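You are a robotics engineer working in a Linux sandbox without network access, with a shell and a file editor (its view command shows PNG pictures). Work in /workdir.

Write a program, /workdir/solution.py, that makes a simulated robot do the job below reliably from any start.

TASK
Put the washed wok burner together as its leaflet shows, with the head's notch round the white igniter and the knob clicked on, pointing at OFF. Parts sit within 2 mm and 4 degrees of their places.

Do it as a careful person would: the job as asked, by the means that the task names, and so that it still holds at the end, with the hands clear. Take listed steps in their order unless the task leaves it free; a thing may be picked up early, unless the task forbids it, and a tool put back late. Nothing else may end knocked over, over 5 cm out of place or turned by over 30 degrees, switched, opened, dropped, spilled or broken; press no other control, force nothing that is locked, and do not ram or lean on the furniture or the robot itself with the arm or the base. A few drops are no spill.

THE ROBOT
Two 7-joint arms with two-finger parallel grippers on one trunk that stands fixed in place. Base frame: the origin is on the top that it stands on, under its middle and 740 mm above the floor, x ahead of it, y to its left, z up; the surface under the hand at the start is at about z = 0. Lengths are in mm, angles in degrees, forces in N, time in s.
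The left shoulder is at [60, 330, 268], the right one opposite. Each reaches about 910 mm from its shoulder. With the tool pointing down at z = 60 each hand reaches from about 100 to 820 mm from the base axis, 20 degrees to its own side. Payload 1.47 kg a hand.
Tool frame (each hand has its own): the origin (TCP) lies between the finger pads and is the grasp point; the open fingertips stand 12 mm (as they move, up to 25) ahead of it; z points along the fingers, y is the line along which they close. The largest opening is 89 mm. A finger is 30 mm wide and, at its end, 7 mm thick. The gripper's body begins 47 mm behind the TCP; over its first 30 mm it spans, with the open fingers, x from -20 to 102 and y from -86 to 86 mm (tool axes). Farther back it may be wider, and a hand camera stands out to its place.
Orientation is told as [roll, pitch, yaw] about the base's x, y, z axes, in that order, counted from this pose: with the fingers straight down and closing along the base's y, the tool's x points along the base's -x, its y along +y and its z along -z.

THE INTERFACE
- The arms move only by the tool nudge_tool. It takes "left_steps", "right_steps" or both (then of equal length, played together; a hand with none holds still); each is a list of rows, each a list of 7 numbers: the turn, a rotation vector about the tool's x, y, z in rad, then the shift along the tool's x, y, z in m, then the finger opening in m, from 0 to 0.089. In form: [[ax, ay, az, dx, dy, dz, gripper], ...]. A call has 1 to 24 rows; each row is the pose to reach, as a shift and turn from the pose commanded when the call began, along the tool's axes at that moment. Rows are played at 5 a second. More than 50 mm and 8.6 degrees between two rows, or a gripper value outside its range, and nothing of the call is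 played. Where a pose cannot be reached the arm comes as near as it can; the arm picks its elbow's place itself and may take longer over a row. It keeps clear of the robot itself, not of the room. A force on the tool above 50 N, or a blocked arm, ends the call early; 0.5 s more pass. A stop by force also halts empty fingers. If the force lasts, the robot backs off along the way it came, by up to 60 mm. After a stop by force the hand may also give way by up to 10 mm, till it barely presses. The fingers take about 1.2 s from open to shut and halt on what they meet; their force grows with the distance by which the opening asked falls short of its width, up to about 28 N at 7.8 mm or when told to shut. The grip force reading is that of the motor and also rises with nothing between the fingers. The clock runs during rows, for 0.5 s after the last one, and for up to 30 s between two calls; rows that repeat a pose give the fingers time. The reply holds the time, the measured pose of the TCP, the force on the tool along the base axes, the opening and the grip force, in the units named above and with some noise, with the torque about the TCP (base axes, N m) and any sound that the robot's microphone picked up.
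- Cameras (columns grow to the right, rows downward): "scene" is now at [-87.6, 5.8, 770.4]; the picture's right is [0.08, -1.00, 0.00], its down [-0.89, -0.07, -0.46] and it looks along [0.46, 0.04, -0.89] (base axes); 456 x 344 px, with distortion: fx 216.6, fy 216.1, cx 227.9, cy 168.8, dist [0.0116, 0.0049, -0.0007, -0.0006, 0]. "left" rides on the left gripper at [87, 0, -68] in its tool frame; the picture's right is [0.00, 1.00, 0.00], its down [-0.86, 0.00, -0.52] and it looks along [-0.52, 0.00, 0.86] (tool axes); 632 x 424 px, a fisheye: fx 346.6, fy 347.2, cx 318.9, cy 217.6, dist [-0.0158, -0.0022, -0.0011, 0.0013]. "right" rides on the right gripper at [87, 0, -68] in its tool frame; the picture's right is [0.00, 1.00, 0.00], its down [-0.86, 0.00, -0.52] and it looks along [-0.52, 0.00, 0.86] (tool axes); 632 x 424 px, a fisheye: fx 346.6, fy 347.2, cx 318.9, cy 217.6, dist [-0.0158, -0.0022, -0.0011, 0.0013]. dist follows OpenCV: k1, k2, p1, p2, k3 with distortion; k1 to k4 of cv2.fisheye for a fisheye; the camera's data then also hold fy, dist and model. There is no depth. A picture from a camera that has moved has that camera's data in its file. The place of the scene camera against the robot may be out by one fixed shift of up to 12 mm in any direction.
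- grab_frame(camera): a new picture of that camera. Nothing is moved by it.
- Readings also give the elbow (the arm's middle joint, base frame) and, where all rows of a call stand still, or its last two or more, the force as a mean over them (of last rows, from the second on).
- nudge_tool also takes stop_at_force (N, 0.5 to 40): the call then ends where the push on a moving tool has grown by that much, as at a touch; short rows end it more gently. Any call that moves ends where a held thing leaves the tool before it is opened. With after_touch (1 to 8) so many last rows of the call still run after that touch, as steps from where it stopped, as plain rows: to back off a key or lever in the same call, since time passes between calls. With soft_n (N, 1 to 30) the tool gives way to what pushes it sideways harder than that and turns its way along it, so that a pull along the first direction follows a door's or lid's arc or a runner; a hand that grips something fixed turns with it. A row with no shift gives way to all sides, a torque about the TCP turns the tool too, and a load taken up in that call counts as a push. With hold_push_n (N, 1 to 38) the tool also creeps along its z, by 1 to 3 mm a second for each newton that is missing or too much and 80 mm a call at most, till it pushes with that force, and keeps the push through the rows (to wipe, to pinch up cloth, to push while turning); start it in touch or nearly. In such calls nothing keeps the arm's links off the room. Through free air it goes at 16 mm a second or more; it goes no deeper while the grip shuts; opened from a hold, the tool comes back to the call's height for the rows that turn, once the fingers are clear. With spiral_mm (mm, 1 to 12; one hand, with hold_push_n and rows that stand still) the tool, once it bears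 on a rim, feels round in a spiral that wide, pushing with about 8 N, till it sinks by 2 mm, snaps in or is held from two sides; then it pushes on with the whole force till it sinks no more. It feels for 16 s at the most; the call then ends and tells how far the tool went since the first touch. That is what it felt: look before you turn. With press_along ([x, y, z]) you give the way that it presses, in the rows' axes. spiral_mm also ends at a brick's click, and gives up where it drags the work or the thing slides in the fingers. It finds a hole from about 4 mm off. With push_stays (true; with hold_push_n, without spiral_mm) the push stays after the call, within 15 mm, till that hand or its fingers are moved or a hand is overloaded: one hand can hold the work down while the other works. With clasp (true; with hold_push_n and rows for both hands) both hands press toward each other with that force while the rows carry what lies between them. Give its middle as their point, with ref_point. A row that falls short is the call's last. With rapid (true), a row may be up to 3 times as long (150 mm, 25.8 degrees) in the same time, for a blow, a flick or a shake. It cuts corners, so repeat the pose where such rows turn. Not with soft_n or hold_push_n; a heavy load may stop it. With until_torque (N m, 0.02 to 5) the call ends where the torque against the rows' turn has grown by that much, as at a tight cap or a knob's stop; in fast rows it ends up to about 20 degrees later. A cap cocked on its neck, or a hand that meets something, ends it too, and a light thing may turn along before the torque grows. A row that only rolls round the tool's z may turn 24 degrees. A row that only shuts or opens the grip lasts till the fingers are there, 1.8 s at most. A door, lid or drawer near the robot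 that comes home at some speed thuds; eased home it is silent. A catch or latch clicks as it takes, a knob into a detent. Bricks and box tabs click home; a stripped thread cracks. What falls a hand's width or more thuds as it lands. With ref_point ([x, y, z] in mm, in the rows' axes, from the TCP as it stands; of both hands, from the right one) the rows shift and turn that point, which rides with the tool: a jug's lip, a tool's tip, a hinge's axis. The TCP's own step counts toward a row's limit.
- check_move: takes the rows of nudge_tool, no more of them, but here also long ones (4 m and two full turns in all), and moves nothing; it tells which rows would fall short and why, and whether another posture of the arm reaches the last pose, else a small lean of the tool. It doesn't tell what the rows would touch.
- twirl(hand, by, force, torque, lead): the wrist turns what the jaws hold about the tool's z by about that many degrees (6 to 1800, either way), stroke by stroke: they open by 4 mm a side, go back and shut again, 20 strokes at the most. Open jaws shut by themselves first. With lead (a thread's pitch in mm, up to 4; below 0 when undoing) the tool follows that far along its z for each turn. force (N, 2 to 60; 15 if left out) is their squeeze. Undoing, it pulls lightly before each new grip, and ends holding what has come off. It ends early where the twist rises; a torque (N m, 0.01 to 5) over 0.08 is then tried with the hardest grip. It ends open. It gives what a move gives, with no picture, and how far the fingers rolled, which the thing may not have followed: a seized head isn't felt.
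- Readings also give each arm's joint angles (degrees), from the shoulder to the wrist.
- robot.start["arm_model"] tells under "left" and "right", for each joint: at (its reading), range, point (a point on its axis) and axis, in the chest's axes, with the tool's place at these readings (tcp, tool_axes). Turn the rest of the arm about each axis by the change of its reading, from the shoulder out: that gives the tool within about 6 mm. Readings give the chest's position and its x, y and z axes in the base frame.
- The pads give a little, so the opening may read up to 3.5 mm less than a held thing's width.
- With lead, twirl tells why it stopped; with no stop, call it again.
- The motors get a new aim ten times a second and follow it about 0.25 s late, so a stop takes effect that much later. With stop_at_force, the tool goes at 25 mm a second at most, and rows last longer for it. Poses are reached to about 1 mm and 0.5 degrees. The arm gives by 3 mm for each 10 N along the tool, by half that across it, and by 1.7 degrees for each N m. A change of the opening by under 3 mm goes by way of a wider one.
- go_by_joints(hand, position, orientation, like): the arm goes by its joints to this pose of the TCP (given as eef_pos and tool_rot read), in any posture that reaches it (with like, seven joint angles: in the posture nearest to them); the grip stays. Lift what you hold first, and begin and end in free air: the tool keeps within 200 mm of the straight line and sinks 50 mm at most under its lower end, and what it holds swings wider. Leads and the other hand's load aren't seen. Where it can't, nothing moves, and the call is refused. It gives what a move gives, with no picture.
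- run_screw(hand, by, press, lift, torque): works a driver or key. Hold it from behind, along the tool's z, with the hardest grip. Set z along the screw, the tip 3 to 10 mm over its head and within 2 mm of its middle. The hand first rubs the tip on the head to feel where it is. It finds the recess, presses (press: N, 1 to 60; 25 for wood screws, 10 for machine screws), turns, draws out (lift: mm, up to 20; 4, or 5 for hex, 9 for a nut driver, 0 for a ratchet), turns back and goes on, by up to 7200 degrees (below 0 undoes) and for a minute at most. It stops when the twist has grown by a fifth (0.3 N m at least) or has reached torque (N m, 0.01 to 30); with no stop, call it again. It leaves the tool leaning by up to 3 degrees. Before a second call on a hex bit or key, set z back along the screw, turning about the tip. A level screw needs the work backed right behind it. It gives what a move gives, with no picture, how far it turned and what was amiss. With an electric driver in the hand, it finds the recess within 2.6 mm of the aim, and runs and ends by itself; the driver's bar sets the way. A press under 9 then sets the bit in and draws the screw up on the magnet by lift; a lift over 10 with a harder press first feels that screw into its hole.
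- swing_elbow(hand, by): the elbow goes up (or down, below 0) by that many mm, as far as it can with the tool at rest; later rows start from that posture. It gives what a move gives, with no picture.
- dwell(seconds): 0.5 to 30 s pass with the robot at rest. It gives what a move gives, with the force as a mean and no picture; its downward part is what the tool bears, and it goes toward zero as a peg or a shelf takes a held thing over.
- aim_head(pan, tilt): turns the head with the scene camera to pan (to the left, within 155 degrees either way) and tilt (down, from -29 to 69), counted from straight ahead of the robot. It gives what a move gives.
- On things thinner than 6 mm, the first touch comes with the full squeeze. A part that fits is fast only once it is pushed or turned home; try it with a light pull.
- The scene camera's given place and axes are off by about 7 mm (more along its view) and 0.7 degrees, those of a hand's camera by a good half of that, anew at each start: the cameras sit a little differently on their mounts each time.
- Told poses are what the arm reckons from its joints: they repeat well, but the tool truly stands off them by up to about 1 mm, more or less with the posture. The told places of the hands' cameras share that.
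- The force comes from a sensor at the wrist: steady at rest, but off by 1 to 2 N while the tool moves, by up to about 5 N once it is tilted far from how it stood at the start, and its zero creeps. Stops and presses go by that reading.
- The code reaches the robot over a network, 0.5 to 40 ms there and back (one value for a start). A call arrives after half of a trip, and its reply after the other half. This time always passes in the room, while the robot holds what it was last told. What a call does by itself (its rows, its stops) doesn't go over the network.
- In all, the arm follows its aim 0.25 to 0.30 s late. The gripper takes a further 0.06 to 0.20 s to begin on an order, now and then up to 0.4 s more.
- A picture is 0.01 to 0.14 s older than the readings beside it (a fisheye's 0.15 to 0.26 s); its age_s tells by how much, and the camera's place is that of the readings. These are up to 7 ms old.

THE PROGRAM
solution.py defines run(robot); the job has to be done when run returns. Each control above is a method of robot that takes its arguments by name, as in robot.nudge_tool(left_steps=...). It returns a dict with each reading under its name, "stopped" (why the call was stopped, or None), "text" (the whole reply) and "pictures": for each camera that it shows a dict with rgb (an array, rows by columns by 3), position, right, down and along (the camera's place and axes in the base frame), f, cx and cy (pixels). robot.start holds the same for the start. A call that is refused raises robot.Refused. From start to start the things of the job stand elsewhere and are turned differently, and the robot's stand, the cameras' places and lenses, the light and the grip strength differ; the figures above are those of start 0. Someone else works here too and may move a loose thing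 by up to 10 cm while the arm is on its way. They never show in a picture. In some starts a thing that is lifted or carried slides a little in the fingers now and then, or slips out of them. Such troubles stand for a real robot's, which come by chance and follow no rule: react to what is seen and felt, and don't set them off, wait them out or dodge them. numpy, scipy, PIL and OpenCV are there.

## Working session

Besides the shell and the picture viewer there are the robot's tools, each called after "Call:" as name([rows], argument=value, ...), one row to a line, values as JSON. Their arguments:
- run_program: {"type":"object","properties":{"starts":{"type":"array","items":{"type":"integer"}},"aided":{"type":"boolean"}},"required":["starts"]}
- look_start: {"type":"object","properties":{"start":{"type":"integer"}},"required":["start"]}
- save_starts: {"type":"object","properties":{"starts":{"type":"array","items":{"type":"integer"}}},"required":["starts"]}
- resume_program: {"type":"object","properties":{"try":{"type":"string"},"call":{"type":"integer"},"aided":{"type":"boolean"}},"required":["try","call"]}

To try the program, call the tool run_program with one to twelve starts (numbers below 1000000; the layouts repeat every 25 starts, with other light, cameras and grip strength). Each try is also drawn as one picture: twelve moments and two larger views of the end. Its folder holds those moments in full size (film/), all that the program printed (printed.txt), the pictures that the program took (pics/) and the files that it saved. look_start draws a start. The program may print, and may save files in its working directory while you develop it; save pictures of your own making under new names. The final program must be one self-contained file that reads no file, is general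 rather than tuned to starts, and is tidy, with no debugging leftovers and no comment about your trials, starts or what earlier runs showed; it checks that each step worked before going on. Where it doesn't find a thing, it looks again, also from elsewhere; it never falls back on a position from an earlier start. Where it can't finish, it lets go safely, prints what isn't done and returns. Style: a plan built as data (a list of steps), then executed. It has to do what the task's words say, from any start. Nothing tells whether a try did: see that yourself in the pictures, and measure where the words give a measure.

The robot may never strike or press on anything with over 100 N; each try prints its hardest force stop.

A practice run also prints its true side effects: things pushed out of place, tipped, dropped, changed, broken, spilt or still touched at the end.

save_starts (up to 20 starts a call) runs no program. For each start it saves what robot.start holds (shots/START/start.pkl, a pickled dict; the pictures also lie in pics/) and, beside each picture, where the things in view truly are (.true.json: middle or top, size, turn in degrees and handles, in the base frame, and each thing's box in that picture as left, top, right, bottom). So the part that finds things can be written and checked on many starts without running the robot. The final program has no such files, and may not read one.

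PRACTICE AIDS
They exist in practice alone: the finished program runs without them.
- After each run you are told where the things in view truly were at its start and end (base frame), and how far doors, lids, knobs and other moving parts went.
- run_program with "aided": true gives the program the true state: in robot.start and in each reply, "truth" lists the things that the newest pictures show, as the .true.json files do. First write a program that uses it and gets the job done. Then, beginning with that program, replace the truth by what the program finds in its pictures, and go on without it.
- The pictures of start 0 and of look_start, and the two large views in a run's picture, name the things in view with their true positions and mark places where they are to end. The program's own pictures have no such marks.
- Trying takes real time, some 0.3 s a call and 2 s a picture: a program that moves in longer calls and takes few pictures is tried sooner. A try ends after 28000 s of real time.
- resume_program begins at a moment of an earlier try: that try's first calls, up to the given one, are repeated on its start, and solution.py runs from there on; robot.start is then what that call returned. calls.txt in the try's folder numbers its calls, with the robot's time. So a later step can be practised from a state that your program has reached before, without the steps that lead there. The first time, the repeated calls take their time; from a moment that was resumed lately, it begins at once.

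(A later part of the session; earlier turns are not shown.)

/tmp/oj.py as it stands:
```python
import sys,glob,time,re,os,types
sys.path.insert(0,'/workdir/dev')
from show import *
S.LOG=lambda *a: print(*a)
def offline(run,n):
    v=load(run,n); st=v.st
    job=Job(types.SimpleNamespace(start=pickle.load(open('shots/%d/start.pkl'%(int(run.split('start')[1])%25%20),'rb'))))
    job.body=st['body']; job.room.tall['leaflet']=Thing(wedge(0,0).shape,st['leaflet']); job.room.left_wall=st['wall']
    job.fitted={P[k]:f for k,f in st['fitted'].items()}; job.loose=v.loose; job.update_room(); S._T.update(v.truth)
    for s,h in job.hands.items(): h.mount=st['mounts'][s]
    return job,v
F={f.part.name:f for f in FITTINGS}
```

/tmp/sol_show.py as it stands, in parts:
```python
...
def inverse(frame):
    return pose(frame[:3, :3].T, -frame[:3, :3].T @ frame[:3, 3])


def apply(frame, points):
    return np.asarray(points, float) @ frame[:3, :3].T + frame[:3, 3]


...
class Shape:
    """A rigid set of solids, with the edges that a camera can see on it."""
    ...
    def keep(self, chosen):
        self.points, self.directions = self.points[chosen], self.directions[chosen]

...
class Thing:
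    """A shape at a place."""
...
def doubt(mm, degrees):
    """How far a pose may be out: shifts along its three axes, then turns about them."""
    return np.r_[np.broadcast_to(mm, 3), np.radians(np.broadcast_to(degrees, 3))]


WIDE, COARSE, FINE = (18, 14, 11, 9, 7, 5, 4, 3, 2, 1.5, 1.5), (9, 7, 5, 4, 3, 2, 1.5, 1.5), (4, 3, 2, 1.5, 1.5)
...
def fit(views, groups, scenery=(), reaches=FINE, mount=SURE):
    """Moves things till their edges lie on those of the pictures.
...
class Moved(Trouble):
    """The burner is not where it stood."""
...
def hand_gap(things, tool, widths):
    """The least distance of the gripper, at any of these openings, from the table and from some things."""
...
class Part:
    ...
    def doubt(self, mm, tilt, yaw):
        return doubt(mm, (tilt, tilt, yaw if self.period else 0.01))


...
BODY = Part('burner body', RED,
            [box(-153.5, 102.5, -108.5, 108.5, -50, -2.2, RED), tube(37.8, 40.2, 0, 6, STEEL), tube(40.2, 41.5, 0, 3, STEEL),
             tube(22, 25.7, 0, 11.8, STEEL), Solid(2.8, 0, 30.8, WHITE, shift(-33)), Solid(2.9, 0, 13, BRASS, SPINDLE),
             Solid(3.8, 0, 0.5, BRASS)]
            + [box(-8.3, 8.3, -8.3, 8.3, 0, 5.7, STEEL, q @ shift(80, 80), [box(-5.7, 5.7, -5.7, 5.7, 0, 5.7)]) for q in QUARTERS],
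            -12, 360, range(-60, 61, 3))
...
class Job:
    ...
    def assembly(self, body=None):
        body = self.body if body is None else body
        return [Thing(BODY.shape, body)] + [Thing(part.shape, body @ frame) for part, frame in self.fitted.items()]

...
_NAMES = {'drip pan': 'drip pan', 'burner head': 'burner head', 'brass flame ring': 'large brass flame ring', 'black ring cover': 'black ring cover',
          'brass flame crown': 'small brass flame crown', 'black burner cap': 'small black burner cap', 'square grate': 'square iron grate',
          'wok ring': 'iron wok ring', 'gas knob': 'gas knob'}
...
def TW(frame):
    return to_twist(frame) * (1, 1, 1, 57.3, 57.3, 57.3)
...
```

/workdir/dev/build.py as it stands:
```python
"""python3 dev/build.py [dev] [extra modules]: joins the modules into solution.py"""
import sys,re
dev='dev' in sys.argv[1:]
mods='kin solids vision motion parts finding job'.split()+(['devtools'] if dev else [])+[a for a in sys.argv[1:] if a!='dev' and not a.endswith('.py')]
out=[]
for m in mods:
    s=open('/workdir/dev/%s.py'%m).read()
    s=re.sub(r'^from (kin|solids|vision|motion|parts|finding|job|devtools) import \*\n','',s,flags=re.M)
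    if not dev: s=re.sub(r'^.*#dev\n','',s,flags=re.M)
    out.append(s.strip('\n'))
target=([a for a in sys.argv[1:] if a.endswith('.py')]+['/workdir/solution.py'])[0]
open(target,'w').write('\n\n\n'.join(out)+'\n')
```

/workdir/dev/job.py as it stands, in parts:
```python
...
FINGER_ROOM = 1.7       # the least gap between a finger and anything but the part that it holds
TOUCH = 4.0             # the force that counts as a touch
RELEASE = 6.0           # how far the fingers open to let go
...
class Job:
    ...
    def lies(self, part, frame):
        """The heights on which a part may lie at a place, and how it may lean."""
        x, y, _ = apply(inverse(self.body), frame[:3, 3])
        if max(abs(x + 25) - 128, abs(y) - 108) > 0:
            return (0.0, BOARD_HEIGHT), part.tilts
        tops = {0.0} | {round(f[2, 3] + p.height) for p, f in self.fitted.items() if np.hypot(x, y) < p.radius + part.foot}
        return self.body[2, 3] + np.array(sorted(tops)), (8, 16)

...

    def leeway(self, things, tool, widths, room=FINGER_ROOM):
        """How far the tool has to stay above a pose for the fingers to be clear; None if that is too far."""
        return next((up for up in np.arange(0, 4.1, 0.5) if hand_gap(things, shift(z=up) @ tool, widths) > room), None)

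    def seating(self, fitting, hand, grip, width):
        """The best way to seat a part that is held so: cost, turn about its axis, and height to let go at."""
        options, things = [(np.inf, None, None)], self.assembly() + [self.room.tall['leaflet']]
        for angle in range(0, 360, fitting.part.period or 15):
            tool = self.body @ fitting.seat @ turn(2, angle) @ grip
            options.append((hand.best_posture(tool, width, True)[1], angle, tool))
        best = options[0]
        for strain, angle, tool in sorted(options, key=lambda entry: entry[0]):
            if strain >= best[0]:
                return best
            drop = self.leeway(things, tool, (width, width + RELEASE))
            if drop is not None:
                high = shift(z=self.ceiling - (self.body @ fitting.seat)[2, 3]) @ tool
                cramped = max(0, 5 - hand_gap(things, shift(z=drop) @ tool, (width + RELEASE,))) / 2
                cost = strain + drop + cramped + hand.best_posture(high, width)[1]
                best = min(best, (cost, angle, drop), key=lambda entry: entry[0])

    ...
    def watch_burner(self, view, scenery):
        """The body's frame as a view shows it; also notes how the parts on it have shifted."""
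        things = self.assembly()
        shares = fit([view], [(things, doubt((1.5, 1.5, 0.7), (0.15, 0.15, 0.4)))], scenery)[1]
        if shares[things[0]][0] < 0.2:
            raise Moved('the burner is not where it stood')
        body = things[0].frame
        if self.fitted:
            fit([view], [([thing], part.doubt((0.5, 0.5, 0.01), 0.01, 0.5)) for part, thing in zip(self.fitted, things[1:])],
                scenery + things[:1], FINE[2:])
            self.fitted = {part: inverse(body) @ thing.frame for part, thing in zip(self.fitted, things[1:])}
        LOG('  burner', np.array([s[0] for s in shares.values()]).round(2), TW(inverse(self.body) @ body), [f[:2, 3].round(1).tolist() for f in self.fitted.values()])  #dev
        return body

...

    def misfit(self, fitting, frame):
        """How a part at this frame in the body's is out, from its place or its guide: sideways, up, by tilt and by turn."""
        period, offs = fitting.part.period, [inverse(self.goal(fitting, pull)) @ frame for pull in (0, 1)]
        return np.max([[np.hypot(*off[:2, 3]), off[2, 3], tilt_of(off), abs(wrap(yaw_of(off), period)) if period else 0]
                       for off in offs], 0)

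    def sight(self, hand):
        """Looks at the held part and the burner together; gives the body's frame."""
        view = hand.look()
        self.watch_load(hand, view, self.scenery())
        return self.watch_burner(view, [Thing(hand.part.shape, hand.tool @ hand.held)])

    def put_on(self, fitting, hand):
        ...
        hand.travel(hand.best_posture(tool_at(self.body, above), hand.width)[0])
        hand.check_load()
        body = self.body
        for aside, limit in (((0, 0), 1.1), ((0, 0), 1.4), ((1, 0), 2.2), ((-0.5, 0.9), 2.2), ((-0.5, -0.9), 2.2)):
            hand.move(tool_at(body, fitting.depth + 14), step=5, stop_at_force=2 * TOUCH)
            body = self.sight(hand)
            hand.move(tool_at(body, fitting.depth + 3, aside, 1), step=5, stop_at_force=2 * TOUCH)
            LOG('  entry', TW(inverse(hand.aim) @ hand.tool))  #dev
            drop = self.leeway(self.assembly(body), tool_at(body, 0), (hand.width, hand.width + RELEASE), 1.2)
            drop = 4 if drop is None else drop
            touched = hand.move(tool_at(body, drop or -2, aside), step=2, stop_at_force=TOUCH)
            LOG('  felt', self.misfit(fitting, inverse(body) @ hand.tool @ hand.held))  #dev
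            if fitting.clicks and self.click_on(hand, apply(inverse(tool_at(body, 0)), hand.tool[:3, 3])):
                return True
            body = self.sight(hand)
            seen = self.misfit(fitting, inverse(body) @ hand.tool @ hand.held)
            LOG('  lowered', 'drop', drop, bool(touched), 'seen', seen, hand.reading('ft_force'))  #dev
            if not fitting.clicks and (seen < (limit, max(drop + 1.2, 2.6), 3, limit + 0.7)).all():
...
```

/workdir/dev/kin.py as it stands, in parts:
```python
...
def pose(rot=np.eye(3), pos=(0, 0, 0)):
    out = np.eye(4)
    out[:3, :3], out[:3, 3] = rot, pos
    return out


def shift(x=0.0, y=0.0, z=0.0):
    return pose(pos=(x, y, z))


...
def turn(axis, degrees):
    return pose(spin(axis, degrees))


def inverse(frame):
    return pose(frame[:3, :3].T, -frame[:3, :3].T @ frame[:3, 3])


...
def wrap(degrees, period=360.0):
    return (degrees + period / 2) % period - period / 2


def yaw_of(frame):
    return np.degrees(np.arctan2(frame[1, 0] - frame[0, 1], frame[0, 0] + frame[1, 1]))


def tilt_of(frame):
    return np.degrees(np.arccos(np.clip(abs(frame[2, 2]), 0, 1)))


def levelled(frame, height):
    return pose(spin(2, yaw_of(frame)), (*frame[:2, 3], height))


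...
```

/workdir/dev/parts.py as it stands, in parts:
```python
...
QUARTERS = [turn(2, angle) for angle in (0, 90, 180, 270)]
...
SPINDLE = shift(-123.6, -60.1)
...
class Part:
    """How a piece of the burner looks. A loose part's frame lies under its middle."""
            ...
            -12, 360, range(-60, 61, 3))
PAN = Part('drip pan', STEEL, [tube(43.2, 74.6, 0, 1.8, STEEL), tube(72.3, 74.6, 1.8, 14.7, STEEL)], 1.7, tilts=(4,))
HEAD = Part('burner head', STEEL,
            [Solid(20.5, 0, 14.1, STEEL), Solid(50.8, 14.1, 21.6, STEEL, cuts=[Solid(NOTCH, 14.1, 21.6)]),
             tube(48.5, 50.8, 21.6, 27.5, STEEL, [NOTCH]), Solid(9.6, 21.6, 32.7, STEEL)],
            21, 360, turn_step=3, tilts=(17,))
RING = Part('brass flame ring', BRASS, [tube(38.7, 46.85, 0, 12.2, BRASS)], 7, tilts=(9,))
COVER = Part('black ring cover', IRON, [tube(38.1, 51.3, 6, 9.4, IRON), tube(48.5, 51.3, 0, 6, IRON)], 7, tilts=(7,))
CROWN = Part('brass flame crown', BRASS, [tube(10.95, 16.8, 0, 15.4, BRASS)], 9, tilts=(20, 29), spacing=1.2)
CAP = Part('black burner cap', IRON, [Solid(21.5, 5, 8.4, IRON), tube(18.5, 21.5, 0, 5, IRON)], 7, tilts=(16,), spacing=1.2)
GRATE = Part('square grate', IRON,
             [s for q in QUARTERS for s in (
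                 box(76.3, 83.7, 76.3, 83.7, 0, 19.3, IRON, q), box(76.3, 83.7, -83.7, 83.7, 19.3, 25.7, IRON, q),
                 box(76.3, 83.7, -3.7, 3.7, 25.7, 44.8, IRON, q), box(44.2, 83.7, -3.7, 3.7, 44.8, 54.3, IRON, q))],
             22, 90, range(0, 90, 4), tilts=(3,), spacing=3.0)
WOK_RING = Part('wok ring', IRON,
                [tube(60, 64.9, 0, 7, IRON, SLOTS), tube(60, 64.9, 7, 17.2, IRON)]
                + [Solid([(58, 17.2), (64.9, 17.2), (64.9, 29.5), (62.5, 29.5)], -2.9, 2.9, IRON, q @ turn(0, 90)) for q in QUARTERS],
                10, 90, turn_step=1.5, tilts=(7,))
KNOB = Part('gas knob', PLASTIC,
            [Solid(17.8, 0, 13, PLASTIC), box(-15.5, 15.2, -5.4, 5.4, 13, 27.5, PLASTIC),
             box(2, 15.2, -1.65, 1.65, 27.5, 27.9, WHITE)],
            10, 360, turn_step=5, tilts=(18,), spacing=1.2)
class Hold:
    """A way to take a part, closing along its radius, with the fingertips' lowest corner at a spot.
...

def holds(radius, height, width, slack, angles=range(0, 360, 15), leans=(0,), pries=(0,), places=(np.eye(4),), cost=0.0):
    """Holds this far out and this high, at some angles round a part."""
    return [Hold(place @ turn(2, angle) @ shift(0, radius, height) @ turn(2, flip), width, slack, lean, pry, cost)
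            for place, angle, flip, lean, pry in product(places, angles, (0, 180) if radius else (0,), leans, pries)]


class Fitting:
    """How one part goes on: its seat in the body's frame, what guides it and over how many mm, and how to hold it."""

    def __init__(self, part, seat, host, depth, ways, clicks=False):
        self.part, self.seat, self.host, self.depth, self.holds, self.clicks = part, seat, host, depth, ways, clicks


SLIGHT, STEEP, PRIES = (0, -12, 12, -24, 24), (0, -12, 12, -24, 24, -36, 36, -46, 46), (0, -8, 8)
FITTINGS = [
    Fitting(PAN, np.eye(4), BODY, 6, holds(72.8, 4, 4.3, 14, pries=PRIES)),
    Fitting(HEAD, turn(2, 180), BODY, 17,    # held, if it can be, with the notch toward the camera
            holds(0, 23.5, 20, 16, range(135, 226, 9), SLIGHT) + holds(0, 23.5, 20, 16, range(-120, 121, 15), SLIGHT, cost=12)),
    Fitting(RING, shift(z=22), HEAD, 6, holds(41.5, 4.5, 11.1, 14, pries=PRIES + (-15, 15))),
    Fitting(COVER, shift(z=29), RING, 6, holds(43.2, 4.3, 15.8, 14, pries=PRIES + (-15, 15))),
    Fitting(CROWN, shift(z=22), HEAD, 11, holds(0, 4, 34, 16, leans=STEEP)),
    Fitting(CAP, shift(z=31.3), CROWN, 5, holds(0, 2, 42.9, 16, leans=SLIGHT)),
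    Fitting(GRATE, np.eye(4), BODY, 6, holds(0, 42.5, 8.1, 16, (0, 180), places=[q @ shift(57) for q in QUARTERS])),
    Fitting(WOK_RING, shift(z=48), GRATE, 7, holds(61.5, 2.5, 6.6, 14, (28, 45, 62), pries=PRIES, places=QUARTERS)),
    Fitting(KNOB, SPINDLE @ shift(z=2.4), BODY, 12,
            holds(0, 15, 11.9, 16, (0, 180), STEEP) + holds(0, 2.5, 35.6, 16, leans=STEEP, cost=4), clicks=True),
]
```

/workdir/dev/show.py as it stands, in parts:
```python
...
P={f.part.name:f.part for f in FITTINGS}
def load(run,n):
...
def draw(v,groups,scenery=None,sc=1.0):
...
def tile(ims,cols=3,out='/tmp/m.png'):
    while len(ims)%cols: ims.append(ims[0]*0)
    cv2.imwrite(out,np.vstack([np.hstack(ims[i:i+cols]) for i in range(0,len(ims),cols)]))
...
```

```bash
cd /workdir; cat > /tmp/b.py <<'E'
exec(open('/tmp/oj.py').read())
job,v=offline('016_start18',76)
for p,f in job.fitted.items(): print(p.name,TW(f))
E
python3 /tmp/b.py; grep "burner \[" runs/016_start26/log.txt | cut -c1-220 | head -20; cat > /tmp/z.py <<'E'
import sys
sys.path.insert(0,'/workdir/dev')
from show import *
ims=[]
for a in sys.argv[1:]:
    run,n=a.split(':'); v=load(run,n)
    ims.append(draw(v,[(v.assembly[:1],(0,255,0)),(v.assembly[1:],(255,0,255)),([v.held] if v.part else [],(255,255,0))],sc=1.5))
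tile(ims,2)
E
python3 /tmp/z.py 016_start26:49 016_start26:57
```

```text
drip pan [  0.91   0.61   0.02  -0.01   0.01 -30.38]
burner head [  0.61   0.3   -0.     0.     0.   179.94]
brass flame ring [   1.51    0.63   22.      0.     -0.   -179.7 ]
black ring cover [  1.35   0.38  29.    -0.     0.   -14.78]
brass flame crown [ 1.31  0.31 22.    0.    0.   -0.19]
black burner cap [ 1.25  0.63 31.3   0.    0.   60.02]
square grate [ 0.12  0.35  0.    0.    0.   90.36]
[85 p20]   burner [0.64] [-0.03 -0.27  0.14 -0.1   0.12  0.02] []
[89 p21]   burner [0.66] [ 0.03 -0.14  0.13 -0.05  0.22 -0.01] []
[95 p22]   burner [0.69] [-0.09  0.01 -0.07  0.06  0.12 -0.01] []
[115 p26]   burner [0.74 0.73] [ 1.36  1.28  0.31 -0.06 -0.05 -0.05] [[0.3, 0.1]]
[119 p27]   burner [0.7  0.67] [ 1.14  1.2   0.45 -0.02  0.05 -0.05] [[0.3, 0.1]]
[125 p28]   burner [0.71 0.69] [ 1.31  1.24  0.15 -0.05 -0.07  0.02] [[0.4, 0.3]]
[128 p29]   burner [0.7  0.74] [ 1.26  1.33 -0.29 -0.01 -0.06  0.  ] [[0.4, 0.3]]
[177 p37]   burner [0.51 0.53 0.3 ] [ 0.65  1.28 -0.08  0.16 -0.14 -0.29] [[0.5, 0.4], [0.6, -0.1]]
[181 p38]   burner [0.54 0.46 0.21] [ 0.44  1.01  0.07  0.01 -0.17  0.07] [[0.8, 0.5], [0.9, -0.0]]
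[187 p39]   burner [0.66 0.67 0.33] [ 0.66  0.96 -0.16  0.21 -0.15 -0.02] [[0.9, 0.5], [0.9, 0.0]]
[271 p49]   burner [0.56 0.63 0.38 0.59] [ 0.83  1.1   0.05  0.16 -0.12 -0.01] [[1.0, 0.5], [1.2, -0.0], [0.4, 0.5]]
[275 p50]   burner [0.62 0.41 0.33 0.76] [ 0.22  1.31 -0.47  0.15 -0.12 -0.06] [[1.2, 0.4], [1.3, 0.1], [0.3, 0.6]]
[279 p51]   burner [0.55 0.65 0.42 0.59] [ 0.84  1.18  0.26  0.16 -0.1  -0.03] [[1.2, 0.5], [1.4, 0.1], [0.3, 0.5]]
[283 p52]   burner [0.64 0.43 0.4  0.76] [ 0.21  1.24 -0.39  0.15 -0.02 -0.09] [[1.3, 0.5], [1.6, 0.1], [0.2, 0.4]]
[289 p53]   burner [0.63 0.63 0.41 0.74] [ 0.79  1.23  0.06 -0.09 -0.23 -0.04] [[1.5, 0.4], [1.6, 0.0], [0.0, 0.5]]
[308 p57]   burner [0.61 0.82 0.39 0.51 0.63] [ 0.18  1.09  0.2  -0.08 -0.07  0.08] [[1.5, 0.4], [1.4, 0.2], [-0.1, 0.4], [0.8, -0.3]]
[312 p58]   burner [0.49 0.72 0.35 0.63 0.6 ] [ 0.26  1.12  0.29  0.04 -0.14 -0.2 ] [[1.5, 0.5], [1.5, 0.1], [0.0, 0.3], [0.8, -0.1]]
[316 p59]   burner [0.58 0.82 0.27 0.56 0.66] [ 0.44  0.89  0.34 -0.05 -0.03  0.13] [[1.6, 0.5], [1.4, 0.3], [-0.1, 0.3], [0.7, -0.1]]
[320 p60]   burner [0.48 0.76 0.3  0.68 0.62] [ 0.19  0.92  0.24 -0.05 -0.16 -0.16] [[1.6, 0.5], [1.2, 0.3], [-0.1, 0.3], [0.6, -0.1]]
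[324 p61]   burner [0.56 0.83 0.42 0.53 0.68] [ 0.18  1.25  0.03 -0.02  0.03  0.05] [[1.6, 0.5], [1.3, 0.3], [-0.2, 0.3], [0.6, -0.0]]
```

View /tmp/m.png

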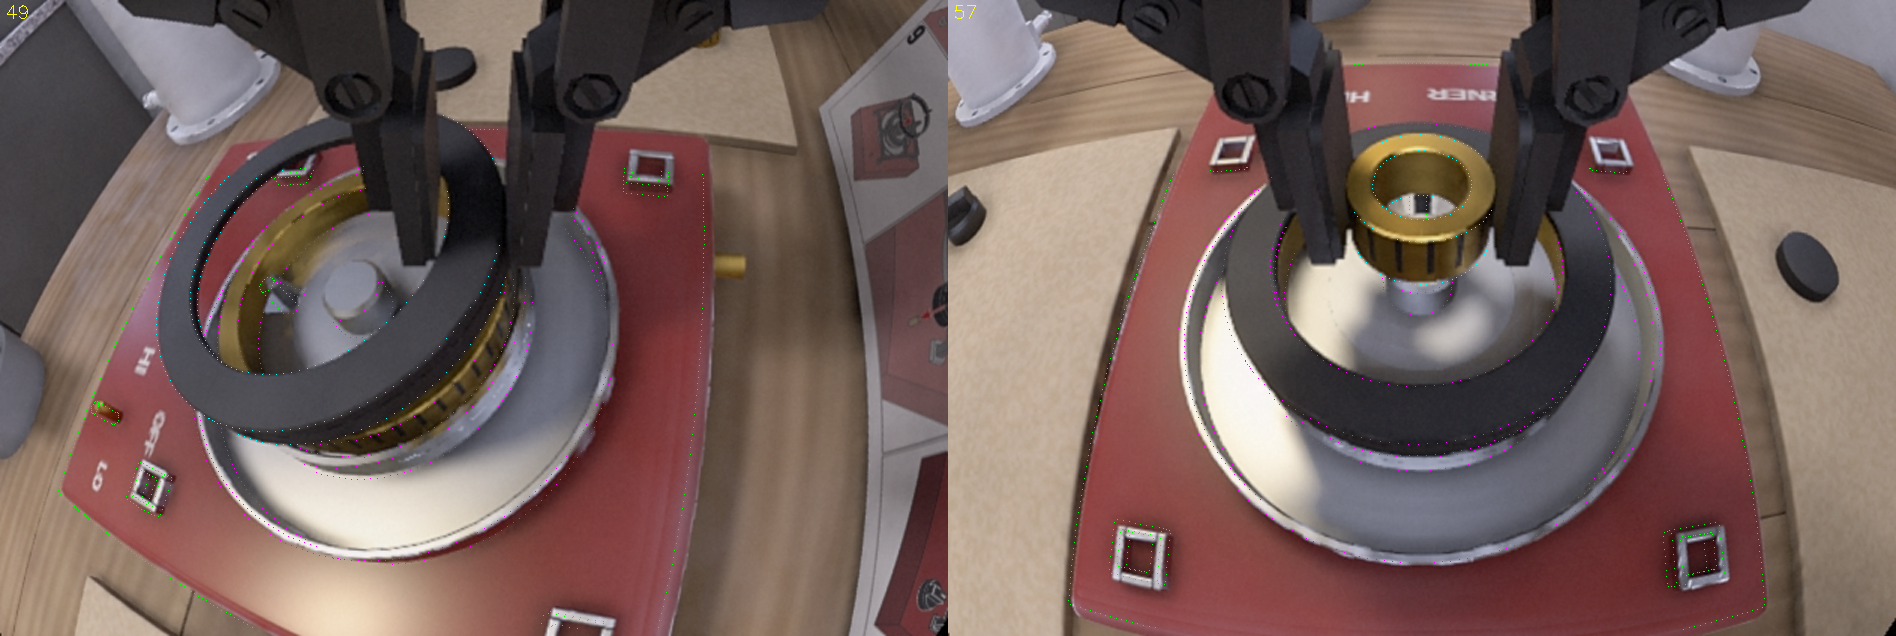

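```bash
cd /workdir; cat > /tmp/b.py <<'E'
exec(open('/tmp/oj.py').read())
job,v=offline('016_start18',76)
for p,f in job.fitted.items(): print(p.name,np.linalg.det(f[:3,:3])-1)
E
python3 /tmp/b.py; cat > /tmp/tb.py <<'E'
"""body pose per view from different subsets of its edges, against the arm's calibrated body"""
import sys,glob,time,re,os,copy
sys.path.insert(0,'/workdir/dev')
from show import *
def subset(fn):
    s=copy.copy(BODY.shape); s.keep(fn(s.points)); return s
plate=subset(lambda p:p[:,2]<-1); fine=subset(lambda p:p[:,2]>-1); top=subset(lambda p:(p[:,2]<-1)&(p[:,2]>-3))
rows=[]
for run in sys.argv[1:]:
    log=open(f'/workdir/runs/{run}/log.txt').read()
    for n in sorted(set(map(int,re.findall(r'p(\d+)\]   burner',log))))[:24]:
        v=load(run,n); out=[]
        body=v.st['body']; rest=v.assembly[1:]+([v.held] if v.part else [])+list(v.loose.values())
        b=Thing(BODY.shape,body); fit([v],[([b],doubt((1.5,1.5,0.7),(0.15,0.15,0.4)))],rest); first=b.frame
        for sh in (BODY.shape,plate,fine):
            b=Thing(sh,first); s=fit([v],[([b],doubt((1.5,1.5,0.7),(0.15,0.15,0.4)))],rest)[1][b][0]
            out.append('%s %.2f'%(TW(inverse(body)@b.frame)[:3],s))
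        print(run,n,v.side[0],'cam at %4.0f'%np.degrees(np.arctan2(*apply(inverse(body),v.frame[:3,3])[1::-1])),*out,flush=True)
E
python3 /tmp/tb.py 016_start26 016_start18
```

```text
drip pan -0.9999954601011287
burner head -0.12993672196470407
brass flame ring -0.005148088357538438
black ring cover -1.0137568562385013e-09
brass flame crown -3.88518106575475e-11
black burner cap -1.48991929904696e-13
square grate 0.0
016_start26 20 r cam at   18 [-0.01 -0.26  0.15] 0.63 [-0.31 -0.35  0.11] 0.57 [ 0.08 -0.22  0.24] 0.62
016_start26 21 r cam at   19 [-0.06 -0.17  0.06] 0.66 [-0.06 -0.31  0.09] 0.68 [ 0.06 -0.1   0.14] 0.63
016_start26 22 r cam at   18 [-0.09  0.   -0.08] 0.69 [-0.19 -0.07 -0.17] 0.82 [0.05 0.05 0.17] 0.61
016_start26 26 l cam at -134 [1.21 1.45 0.22] 0.75 [1.22 1.34 0.15] 0.87 [1.33 1.35 0.33] 0.62
016_start26 27 l cam at -135 [1.45 1.43 0.22] 0.71 [1.59 1.74 0.1 ] 0.87 [1.38 1.32 0.33] 0.63
016_start26 28 l cam at -136 [ 1.47  1.36 -0.19] 0.73 [ 1.57  1.53 -0.33] 0.84 [1.46 1.21 0.15] 0.64
016_start26 29 l cam at  -26 [ 1.84  1.67 -0.37] 0.74 [ 1.7   1.63 -0.43] 0.80 [ 1.89  1.76 -0.15] 0.63
016_start26 37 l cam at  -27 [ 1.69  1.66 -0.05] 0.74 [ 2.76  1.6  -0.24] 0.86 [1.83 0.46 0.99] 0.57
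016_start26 38 l cam at  -27 [ 0.51  1.65 -0.35] 0.63 [ 0.18  1.67 -0.37] 0.82 [1.71 1.38 0.05] 0.63
016_start26 39 l cam at  -27 [ 1.99  1.41 -0.07] 0.78 [ 1.53  1.37 -0.17] 0.81 [ 2.    1.39 -0.02] 0.72
016_start26 49 l cam at  -36 [-0.16  1.4  -1.08] 0.63 [-0.32  1.33 -1.05] 0.73 [ 1.57  1.55 -0.28] 0.70
016_start26 50 l cam at  -35 [ 0.03  1.45 -0.47] 0.65 [-0.11  1.68 -0.45] 0.68 [ 1.65  1.45 -0.38] 0.68
016_start26 51 l cam at  -35 [ 0.1   1.49 -1.03] 0.63 [-0.09  1.32 -0.92] 0.73 [ 1.74  1.64 -0.05] 0.70
016_start26 52 l cam at  -35 [-0.    1.42 -0.33] 0.64 [-0.1   1.66 -0.3 ] 0.70 [ 1.63  1.39 -0.38] 0.68
016_start26 53 l cam at  -34 [ 1.59  1.6  -0.14] 0.69 [-0.06  1.6  -0.45] 0.79 [ 1.85  1.62 -0.08] 0.68
016_start26 57 l cam at    0 [1.53 1.44 0.12] 0.74 [0.74 1.38 0.02] 0.77 [1.56 1.54 0.12] 0.61
016_start26 58 l cam at    1 [ 0.36  1.52 -0.2 ] 0.62 [-0.06  1.51 -0.25] 0.84 [1.56 1.64 0.09] 0.68
016_start26 59 l cam at    1 [1.89 1.33 0.21] 0.75 [ 0.34  1.3  -0.05] 0.83 [1.91 1.38 0.18] 0.61
016_start26 60 l cam at    1 [ 1.46  1.26 -0.1 ] 0.75 [ 1.05  1.3  -0.19] 0.79 [1.48 1.37 0.19] 0.71
016_start26 61 l cam at    1 [ 1.63  1.62 -0.16] 0.73 [ 1.42  1.46 -0.18] 0.82 [ 1.67  1.78 -0.16] 0.60
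016_start26 62 l cam at    1 [-0.31  1.17  0.01] 0.59 [-0.31  1.05  0.02] 0.83 [1.07 1.8  0.28] 0.49
016_start26 63 l cam at    1 [ 1.65  1.39 -0.05] 0.73 [ 0.13  1.35 -0.28] 0.82 [ 1.73  1.54 -0.05] 0.58
016_start26 64 l cam at    2 [ 0.38  1.51 -0.26] 0.61 [ 0.13  1.49 -0.3 ] 0.83 [1.74 1.62 0.14] 0.64
016_start26 65 l cam at    2 [1.79 1.38 0.17] 0.74 [1.55 1.28 0.17] 0.81 [1.83 1.6  0.31] 0.65
016_start18 18 r cam at  115 [-0.19 -0.36  0.62] 0.64 [-0.16 -0.26  0.5 ] 0.81 [-0.15 -0.46  0.57] 0.59
016_start18 19 r cam at  115 [-0.15 -0.45  0.27] 0.63 [-0.38 -0.33  0.22] 0.73 [-0.13 -0.51  0.22] 0.57
016_start18 20 r cam at  115 [ 0.07 -0.6   0.4 ] 0.68 [ 0.12 -0.27  0.22] 0.86 [ 0.03 -0.62  0.53] 0.62
016_start18 24 r cam at -175 [-0.15 -0.1  -0.24] 0.69 [ 0.4  -0.01 -0.36] 0.73 [-0.21 -0.02  0.1 ] 0.69
016_start18 25 r cam at -174 [-0.38 -0.27 -0.11] 0.74 [-0.16 -0.24 -0.13] 0.84 [-0.45 -0.29  0.19] 0.68
016_start18 26 r cam at -174 [-0.12 -0.02 -0.27] 0.73 [-0.02 -0.03 -0.34] 0.83 [-0.14  0.04  0.11] 0.67
016_start18 27 l cam at  -59 [0.66 0.56 0.49] 0.72 [0.72 0.47 0.5 ] 0.73 [0.6  0.71 0.47] 0.66
016_start18 31 l cam at  -18 [-0.12  0.42  0.34] 0.59 [1.06 0.46 0.41] 0.72 [-0.05  0.48  0.44] 0.64
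016_start18 32 l cam at  -17 [-0.2   0.73  0.25] 0.57 [-0.58  0.6   0.13] 0.57 [-0.06  0.6   0.49] 0.62
016_start18 33 l cam at  -17 [0.03 0.58 0.45] 0.64 [0.57 0.63 0.48] 0.67 [0.04 0.54 0.51] 0.63
016_start18 37 r cam at  104 [-0.17  0.47  0.09] 0.70 [-0.18  0.51 -0.09] 0.86 [-0.12  0.29  0.24] 0.58
016_start18 38 r cam at  105 [-0.23  0.76  0.39] 0.61 [-0.64  0.8   0.18] 0.81 [-0.13  0.55  0.27] 0.55
016_start18 39 r cam at  105 [-0.06  0.69 -0.07] 0.68 [-0.06  0.72 -0.23] 0.83 [0.01 0.41 0.01] 0.57
016_start18 40 r cam at  105 [-0.2   0.72  0.24] 0.61 [-0.63  0.74  0.07] 0.81 [-0.11  0.49  0.11] 0.54
016_start18 41 r cam at  105 [-0.13  0.7   0.06] 0.69 [-0.1   0.74 -0.15] 0.84 [-0.1   0.41  0.22] 0.56
016_start18 42 r cam at  105 [-0.38  0.67  0.28] 0.64 [-0.94  0.7   0.19] 0.84 [-0.3   0.39  0.18] 0.57
016_start18 43 r cam at  105 [-0.17  0.67  0.01] 0.67 [-0.29  0.71 -0.14] 0.80 [-0.12  0.37  0.19] 0.57
016_start18 44 l cam at -113 [0.17 0.71 0.51] 0.75 [0.14 0.68 0.37] 0.83 [0.16 0.67 0.76] 0.65
016_start18 45 l cam at   26 [ 1.03  0.72 -0.27] 0.71 [ 1.55  0.81 -0.31] 0.80 [1.02 0.69 0.18] 0.60
016_start18 49 l cam at  -60 [0.46 1.06 0.14] 0.72 [0.55 0.79 0.17] 0.78 [ 0.26  1.1  -0.04] 0.62
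016_start18 50 l cam at  -61 [0.31 0.88 0.38] 0.76 [0.41 0.69 0.34] 0.82 [0.2  0.93 0.19] 0.64
016_start18 51 l cam at  -62 [0.29 0.83 0.1 ] 0.72 [0.35 0.5  0.12] 0.81 [0.24 0.89 0.01] 0.58
016_start18 52 l cam at  -61 [0.35 0.73 0.41] 0.74 [0.41 0.55 0.41] 0.81 [0.18 0.79 0.12] 0.63
016_start18 53 l cam at  -62 [0.27 0.92 0.37] 0.79 [0.23 0.67 0.51] 0.84 [0.25 0.99 0.31] 0.68
```

```bash
cd /workdir; cat > dev/edit.py <<'E'
def sub(path, pairs):
    s=open(path).read()
    for a,b in pairs:
        assert s.count(a)==1,(path,a,s.count(a))
        s=s.replace(a,b)
    open(path,'w').write(s)
def between(path,a,b):
    s=open(path).read(); i=s.index(a); return s[i:s.index(b,i)]
E
python3 - <<'E'
import sys; sys.path.insert(0,'dev')
from edit import *
sub('dev/kin.py',[("    return pose(frame[:3, :3].T, -frame[:3, :3].T @ frame[:3, 3])","    return np.linalg.inv(frame)")])
sub('dev/parts.py',[
("PAN = Part('drip pan'","""FIXTURES = Shape(BODY.shape.solids, 1.2)    # the body without its plate's rounded edges, which shift with the light
FIXTURES.keep(FIXTURES.points[:, 2] > -1)
PAN = Part('drip pan'"""),
(between('dev/parts.py','def holds(','class Fitting'),'''def holds(radius, height, width, angles=range(0, 360, 15), leans=(0,), pries=(0,), places=(np.eye(4),), cost=0.0):
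    """Holds this far out and this high, at some angles round a part, with the fingers coming wide or narrow."""
    return [Hold(place @ turn(2, angle) @ shift(0, radius, height) @ turn(2, flip), width, slack, lean, pry, cost + risk)
            for place, angle, flip, lean, pry, (slack, risk)
            in product(places, angles, (0, 180) if radius else (0,), leans, pries, ((15, 0), (7, 5)))]


'''),
(between('dev/parts.py','FITTINGS = [',']\n\n') if False else open('dev/parts.py').read()[open('dev/parts.py').read().index('FITTINGS = ['):],'''FITTINGS = [
    Fitting(PAN, np.eye(4), BODY, 6, holds(72.8, 4, 4.3, pries=PRIES)),
    Fitting(HEAD, turn(2, 180), BODY, 17,    # held, if it can be, with the notch toward the camera
            holds(0, 23.5, 20, range(135, 226, 9), SLIGHT) + holds(0, 23.5, 20, range(-120, 121, 15), SLIGHT, cost=12)),
    Fitting(RING, shift(z=22), HEAD, 6, holds(41.5, 4.5, 11.1, pries=PRIES + (-15, 15))),
    Fitting(COVER, shift(z=29), RING, 6, holds(43.2, 4.3, 15.8, pries=PRIES + (-15, 15))),
    Fitting(CROWN, shift(z=22), HEAD, 11, holds(0, 4, 34, leans=STEEP)),
    Fitting(CAP, shift(z=31.3), CROWN, 5, holds(0, 2, 42.9, leans=SLIGHT)),
    Fitting(GRATE, np.eye(4), BODY, 6, holds(0, 42.5, 8.1, (0, 180), places=[q @ shift(57) for q in QUARTERS])),
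    Fitting(WOK_RING, shift(z=48), GRATE, 7, holds(61.5, 2.5, 6.6, (28, 45, 62), pries=PRIES, places=QUARTERS)),
    Fitting(KNOB, SPINDLE @ shift(z=2.4), BODY, 12,
            holds(0, 15, 11.9, (0, 180), STEEP) + holds(0, 2.5, 35.6, leans=STEEP, cost=4), clicks=True),
]
SEATS = {fitting.part: fitting.seat for fitting in FITTINGS}
''')])
sub('dev/job.py',[
('''        return self.body[2, 3] + np.array(sorted(tops)), (8, 16)''','''        if np.hypot(*(SEATS[part][:2, 3] - (x, y))) < 15:
            tops.add(SEATS[part][2, 3])
        return self.body[2, 3] + np.array(sorted(tops)), (8, 16)'''),
(between('dev/job.py','    def leeway(','    def seating('),'''    def leeway(self, things, tool, widths, room=FINGER_ROOM, most=4):
        """How far the tool has to stay above a pose for the fingers to be clear; None if that is too far."""
        return next((up for up in np.arange(0, most + 0.1, 0.5) if hand_gap(things, shift(z=up) @ tool, widths) > room), None)

'''),
("drop = self.leeway(things, tool, (width, width + RELEASE))","drop = self.leeway(things, tool, (width, width + RELEASE), SEAT_ROOM, MOST_DROP)"),
("(hand.width, hand.width + RELEASE), 1.2)\n            drop = 4 if","(hand.width, hand.width + RELEASE), SEAT_ROOM, MOST_DROP)\n            drop = MOST_DROP if"),
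("TOUCH = 4.0 ","SEAT_ROOM = 1.2         # the same on the burner, which is seen more exactly\nMOST_DROP = 6.0         # how far above its seat a part may be let go\nTOUCH = 4.0 "),
('''        things = self.assembly()
        shares = fit(''','''        things = [Thing(FIXTURES, self.body)] + self.assembly()[1:]
        shares = fit('''),
("self.fitted = {part: inverse(body) @ thing.frame for part, thing in zip(self.fitted, things[1:])}",
 "self.fitted = {part: levelled(inverse(body) @ thing.frame, SEATS[part][2, 3])\n                           for part, thing in zip(self.fitted, things[1:])}"),
(between('dev/job.py','    def misfit(','    def sight('),'''    def misfit(self, fitting, frame):
        """How a part at this frame in the body's is out of its place: sideways, upward, by tilt and by turn."""
        off, period = inverse(fitting.seat) @ frame, fitting.part.period
        return np.array([np.hypot(*off[:2, 3]), off[2, 3], tilt_of(off), abs(wrap(yaw_of(off), period)) if period else 0])

'''),
])
E
cat > /tmp/tw.py <<'E'
"""replays watch_burner over the pictures of a try"""
exec(open('/tmp/oj.py').read())
for run in sys.argv[1:]:
    log=open(f'/workdir/runs/{run}/log.txt').read()
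    ns=sorted(set(map(int,re.findall(r'p(\d+)\]   burner',log))))
    job,v=offline(run,ns[0]); S.LOG=lambda *a:None; shares=[]
    for n in ns:
        v=load(run,n)
        for k,f in v.st['fitted'].items(): job.fitted.setdefault(P[k],levelled(f,SEATS[P[k]][2,3]))
        out=[]; S.LOG=lambda *a: out.append(a)
        try: job.watch_burner(v,[v.held] if v.part else [t for t in v.loose.values()]); shares.append(out[0][1][0])
        except Moved: print('MOVED',n); shares.append(0)
    tr={}
    for n in ns: tr.update(load(run,n).truth)
    b=tr['wok burner body']; B=shift(*b['centre'][:2],55)@turn(2,yaw_of(job.body))@shift(17.7)
    print(run,'min share %.2f'%min(shares),' '.join('%s %s/%s'%(p.name.split()[-1],f[:2,3].round(1),apply(inverse(B),tr[S._NAMES[p.name]]['centre'])[:2].round(1)) for p,f in job.fitted.items()),flush=True)
E
python3 /tmp/tw.py $(cd runs; ls -d 016_*)
```

```text
MOVED 73
016_start10 min share 0.00 pan [0.7 0.5]/[1.3 0.4] head [-0.5  0. ]/[0.3 0.4] ring [0.5 0.2]/[1.3 0.4] cover [0.7 0.3]/[1.3 0.4] crown [0.4 0.2]/[0.3 0.4] cap [1. 0.]/[1.3 0.4] grate [0.3 0.3]/[1.3 0.4] ring [1.1 0.7]/[1.4 1.4]
016_start11 min share 0.36 pan [-0.2  1.3]/[0.3 0.7] head [ 0.5 -0.1]/[ 0.3 -0.3] ring [0.3 0.1]/[1.3 0.8] cover [0.5 0.3]/[1.3 0.8] crown [ 0.8 -0.2]/[ 1.3 -0.2] cap [ 0.3 -0.4]/[1.3 0.8] grate [ 0.3 -0.1]/[0.3 0.7] ring [0.8 0.1]/[ 1.3 -0.2]
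016_start12 min share 0.37 pan [0.  0.4]/[0.3 0.1] head [-0.1 -0.1]/[0.3 0.1] ring [0.1 0.1]/[0.3 0.1] cover [0.4 0.4]/[0.3 0.1] crown [0.4 0.3]/[0.3 0.1] cap [0.8 1. ]/[1.3 1.1] grate [-0.  -0.5]/[0.3 0.1] ring [-0.7 -0.4]/[-0.7  0.1]
016_start13 min share 0.42 pan [-0.3  0.2]/[-0.7  0.6] head [ 0.1 -0.3]/[0.3 0.7] ring [ 0.6 -0.5]/[ 0.3 -0.3] cover [ 0.5 -0.1]/[0.3 0.7] crown [ 0.3 -0.4]/[0.3 0.7] cap [0.8 0.1]/[0.3 0.7] grate [0.3 0. ]/[0.3 0.7] ring [0.1 0.5]/[-0.7  0.6]
016_start18 min share 0.42 pan [0.3 0.2]/[0.3 0.4] head [0.7 0.3]/[0.3 0.4] ring [1.6 0.7]/[1.4 1.4] cover [1.6 0.4]/[1.3 0.4] crown [1.5 0.3]/[1.3 0.4] cap [1.4 0.6]/[1.3 0.4]
MOVED 38
MOVED 70
016_start19 min share 0.00 pan [ 1.3 -1.3]/[ 0.3 -0. ] head [ 1.  -1.1]/[ 0.3 -0. ] ring [ 0.3 -0.4]/[-0.7 -0. ] cover [0.2 0.1]/[-0.7  1. ] crown [ 0.7 -0.9]/[-0.7 -0. ] cap [ 0.1 -0.3]/[ 0.3 -0. ] grate [ 0.  -1.2]/[-0.7 -0. ] ring [ 1.  -1.4]/[-0.7 -1. ]
016_start26 min share 0.23 pan [1.4 0.4]/[-0.7 -0.1] head [0.9 0.8]/[-0.7  0.9] ring [0.3 0.9]/[-1.7  0.9] cover [0.4 0.4]/[-0.7 -0.1]
016_start28 min share 0.48 pan [0.6 0.3]/[ 0.3 -0.1] head [0.6 0.1]/[ 0.3 -0.1] ring [ 1.  -0.8]/[ 0.3 -1.1] cover [ 1.1 -0.9]/[ 0.3 -1.1] crown [0.9 0. ]/[ 0.3 -0.1] cap [ 0.3 -0.3]/[ 0.3 -0.1] grate [ 0.5 -0.5]/[ 0.3 -1.1] ring [1.1 0.4]/[ 0.3 -0.1]
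016_start32 min share 0.48 pan [ 0.  -0.1]/[-0.7  0.2] head [ 0.2 -0.2]/[0.3 0.3] ring [ 0.6 -1. ]/[ 0.3 -0.7] cover [0.2 0. ]/[0.3 0.3] crown [1.1 0.1]/[0.3 0.3] cap [ 1.2 -0.5]/[0.3 0.3] grate [-0.1 -0.6]/[0.3 0.3] ring [0.7 0.6]/[0.3 1.3]
016_start33 min share 0.39 pan [0.2 0.1]/[0.3 0.6] head [0.9 0. ]/[ 0.3 -0.4] ring [ 0.2 -1.3]/[ 0.3 -0.4] cover [ 0.7 -0.4]/[ 1.3 -0.3] crown [ 0.3 -0.6]/[ 0.3 -0.4] cap [ 0.1 -0.5]/[ 0.3 -0.4] grate [-0.2  0.7]/[-0.7  1.6] ring [-0.6  0.9]/[-0.7  1.6]
016_start5 min share 0.31 pan [-1.   0.2]/[-0.7  0.3] head [0.3 0.4]/[0.3 0.3] ring [0.4 0.8]/[0.3 0.3] cover [0.5 1.1]/[0.3 1.3] crown [0.8 0.4]/[1.3 0.3] cap [1.4 0.8]/[1.3 0.3] grate [-0.3  0.6]/[0.3 0.3] ring [-0.7  1.6]/[-0.7  1.3]
016_start6 min share 0.40 pan [0.8 0.1]/[ 0.3 -0.6] head [ 0.  -0.4]/[-0.7 -0.6] ring [ 0.  -1.3]/[ 0.3 -0.6] cover [0.7 1. ]/[0.3 0.4] crown [0.6 0.1]/[0.3 0.4] cap [0.9 0.9]/[0.3 0.4] grate [-0.9  0.5]/[-0.7  0.4] ring [0.1 1. ]/[-0.7  0.4]
```

```bash
cd /workdir; python3 - <<'E'
import sys; sys.path.insert(0,'dev')
from edit import *
sub('dev/job.py',[(between('dev/job.py','        things = [Thing(FIXTURES','        body = things[0].frame'),'''        things, spread = self.assembly(), doubt((1.5, 1.5, 0.7), (0.15, 0.15, 0.4))
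        if fit([view], [(things, spread)], scenery, COARSE[1:])[1][things[0]][0] < 0.2:
            raise Moved('the burner is not where it stood')
        things[0].shape = FIXTURES
        shares = fit([view], [(things, spread / 2)], scenery)[1]
''')])
E
python3 /tmp/tw.py $(cd runs; ls -d 016_*); sed -n '/def watch_burner/,/return body/p' dev/job.py
```

```text
016_start10 min share 0.18 pan [0.5 0.6]/[1.3 0.4] head [-0.6  0.1]/[0.3 0.4] ring [0.6 0.2]/[1.3 0.4] cover [0.4 0.4]/[1.3 0.4] crown [0.2 0.4]/[0.3 0.4] cap [0.8 0.2]/[1.3 0.4] grate [0.1 0.4]/[1.3 0.4] ring [0.8 0.9]/[1.4 1.4]
016_start11 min share 0.36 pan [-0.1  1.6]/[0.3 0.7] head [ 0.4 -0.2]/[ 0.3 -0.3] ring [0.3 0.3]/[1.3 0.8] cover [0.4 0.4]/[1.3 0.8] crown [ 0.9 -0.1]/[ 1.3 -0.2] cap [ 0.4 -0.3]/[1.3 0.8] grate [0.2 0.1]/[0.3 0.7] ring [0.7 0.2]/[ 1.3 -0.2]
016_start12 min share 0.38 pan [0.1 0.4]/[0.3 0.1] head [-0.  -0.1]/[0.3 0.1] ring [0.2 0.1]/[0.3 0.1] cover [0.4 0.4]/[0.3 0.1] crown [0.4 0.3]/[0.3 0.1] cap [0.9 1. ]/[1.3 1.1] grate [ 0.  -0.6]/[0.3 0.1] ring [-0.6 -0.4]/[-0.7  0.1]
016_start13 min share 0.40 pan [-0.3  0.3]/[-0.7  0.6] head [ 0.1 -0.2]/[0.3 0.7] ring [ 0.6 -0.4]/[ 0.3 -0.3] cover [ 0.5 -0.1]/[0.3 0.7] crown [ 0.3 -0.4]/[0.3 0.7] cap [0.8 0.1]/[0.3 0.7] grate [0.3 0.1]/[0.3 0.7] ring [0.  0.5]/[-0.7  0.6]
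016_start18 min share 0.43 pan [0.2 0.1]/[0.3 0.4] head [0.6 0.3]/[0.3 0.4] ring [1.5 0.7]/[1.4 1.4] cover [1.5 0.4]/[1.3 0.4] crown [1.4 0.3]/[1.3 0.4] cap [1.4 0.6]/[1.3 0.4]
016_start19 min share 0.31 pan [ 0.9 -0.5]/[ 0.3 -0. ] head [ 0.3 -0.4]/[ 0.3 -0. ] ring [-0.4 -0.2]/[-0.7 -0. ] cover [-0.4  0.9]/[-0.7  1. ] crown [ 0.1 -0.5]/[-0.7 -0. ] cap [ 0.5 -0.1]/[ 0.3 -0. ] grate [-0.5  0. ]/[-0.7 -0. ] ring [ 0.5 -0.3]/[-0.7 -1. ]
016_start26 min share 0.35 pan [ 0.7 -0. ]/[-0.7 -0.1] head [0.4 0.3]/[-0.7  0.9] ring [-0.2  0.5]/[-1.7  0.9] cover [-0.  -0.1]/[-0.7 -0.1]
016_start28 min share 0.48 pan [0.5 0.2]/[ 0.3 -0.1] head [0.6 0.2]/[ 0.3 -0.1] ring [ 0.9 -0.6]/[ 0.3 -1.1] cover [ 1.  -0.9]/[ 0.3 -1.1] crown [0.9 0.2]/[ 0.3 -0.1] cap [ 0.3 -0.2]/[ 0.3 -0.1] grate [ 0.4 -0.6]/[ 0.3 -1.1] ring [0.8 0.3]/[ 0.3 -0.1]
016_start32 min share 0.47 pan [ 0.  -0.1]/[-0.7  0.2] head [ 0.3 -0.2]/[0.3 0.3] ring [ 0.6 -0.9]/[ 0.3 -0.7] cover [ 0.2 -0.1]/[0.3 0.3] crown [1.1 0.1]/[0.3 0.3] cap [ 1.3 -0.4]/[0.3 0.3] grate [-0.  -0.6]/[0.3 0.3] ring [0.6 0.5]/[0.3 1.3]
016_start33 min share 0.38 pan [0.1 0.1]/[0.3 0.6] head [0.9 0. ]/[ 0.3 -0.4] ring [ 0.3 -1.3]/[ 0.3 -0.4] cover [ 0.8 -0.5]/[ 1.3 -0.3] crown [ 0.4 -0.5]/[ 0.3 -0.4] cap [ 0.1 -0.5]/[ 0.3 -0.4] grate [-0.2  0.7]/[-0.7  1.6] ring [-0.5  0.8]/[-0.7  1.6]
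016_start5 min share 0.39 pan [-0.8  0.2]/[-0.7  0.3] head [0.4 0.4]/[0.3 0.3] ring [0.5 0.7]/[0.3 0.3] cover [0.6 1. ]/[0.3 1.3] crown [0.9 0.3]/[1.3 0.3] cap [1.5 0.7]/[1.3 0.3] grate [-0.1  0.6]/[0.3 0.3] ring [-0.6  1.5]/[-0.7  1.3]
016_start6 min share 0.39 pan [0.8 0.2]/[ 0.3 -0.6] head [ 0.  -0.4]/[-0.7 -0.6] ring [ 0.1 -1.2]/[ 0.3 -0.6] cover [0.7 1.1]/[0.3 0.4] crown [0.7 0.2]/[0.3 0.4] cap [0.9 0.9]/[0.3 0.4] grate [-0.9  0.5]/[-0.7  0.4] ring [0.1 1. ]/[-0.7  0.4]
    def watch_burner(self, view, scenery):
        """The body's frame as a view shows it; also notes how the parts on it have shifted."""
        things, spread = self.assembly(), doubt((1.5, 1.5, 0.7), (0.15, 0.15, 0.4))
        if fit([view], [(things, spread)], scenery, COARSE[1:])[1][things[0]][0] < 0.2:
            raise Moved('the burner is not where it stood')
        things[0].shape = FIXTURES
        shares = fit([view], [(things, spread / 2)], scenery)[1]
        body = things[0].frame
        if self.fitted:
            fit([view], [([thing], part.doubt((0.5, 0.5, 0.01), 0.01, 0.5)) for part, thing in zip(self.fitted, things[1:])],
                scenery + things[:1], FINE[2:])
            self.fitted = {part: levelled(inverse(body) @ thing.frame, SEATS[part][2, 3])
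                           for part, thing in zip(self.fitted, things[1:])}
        LOG('  burner', np.array([s[0] for s in shares.values()]).round(2), TW(inverse(self.body) @ body), [f[:2, 3].round(1).tolist() for f in self.fitted.values()])  #dev
        return body
```

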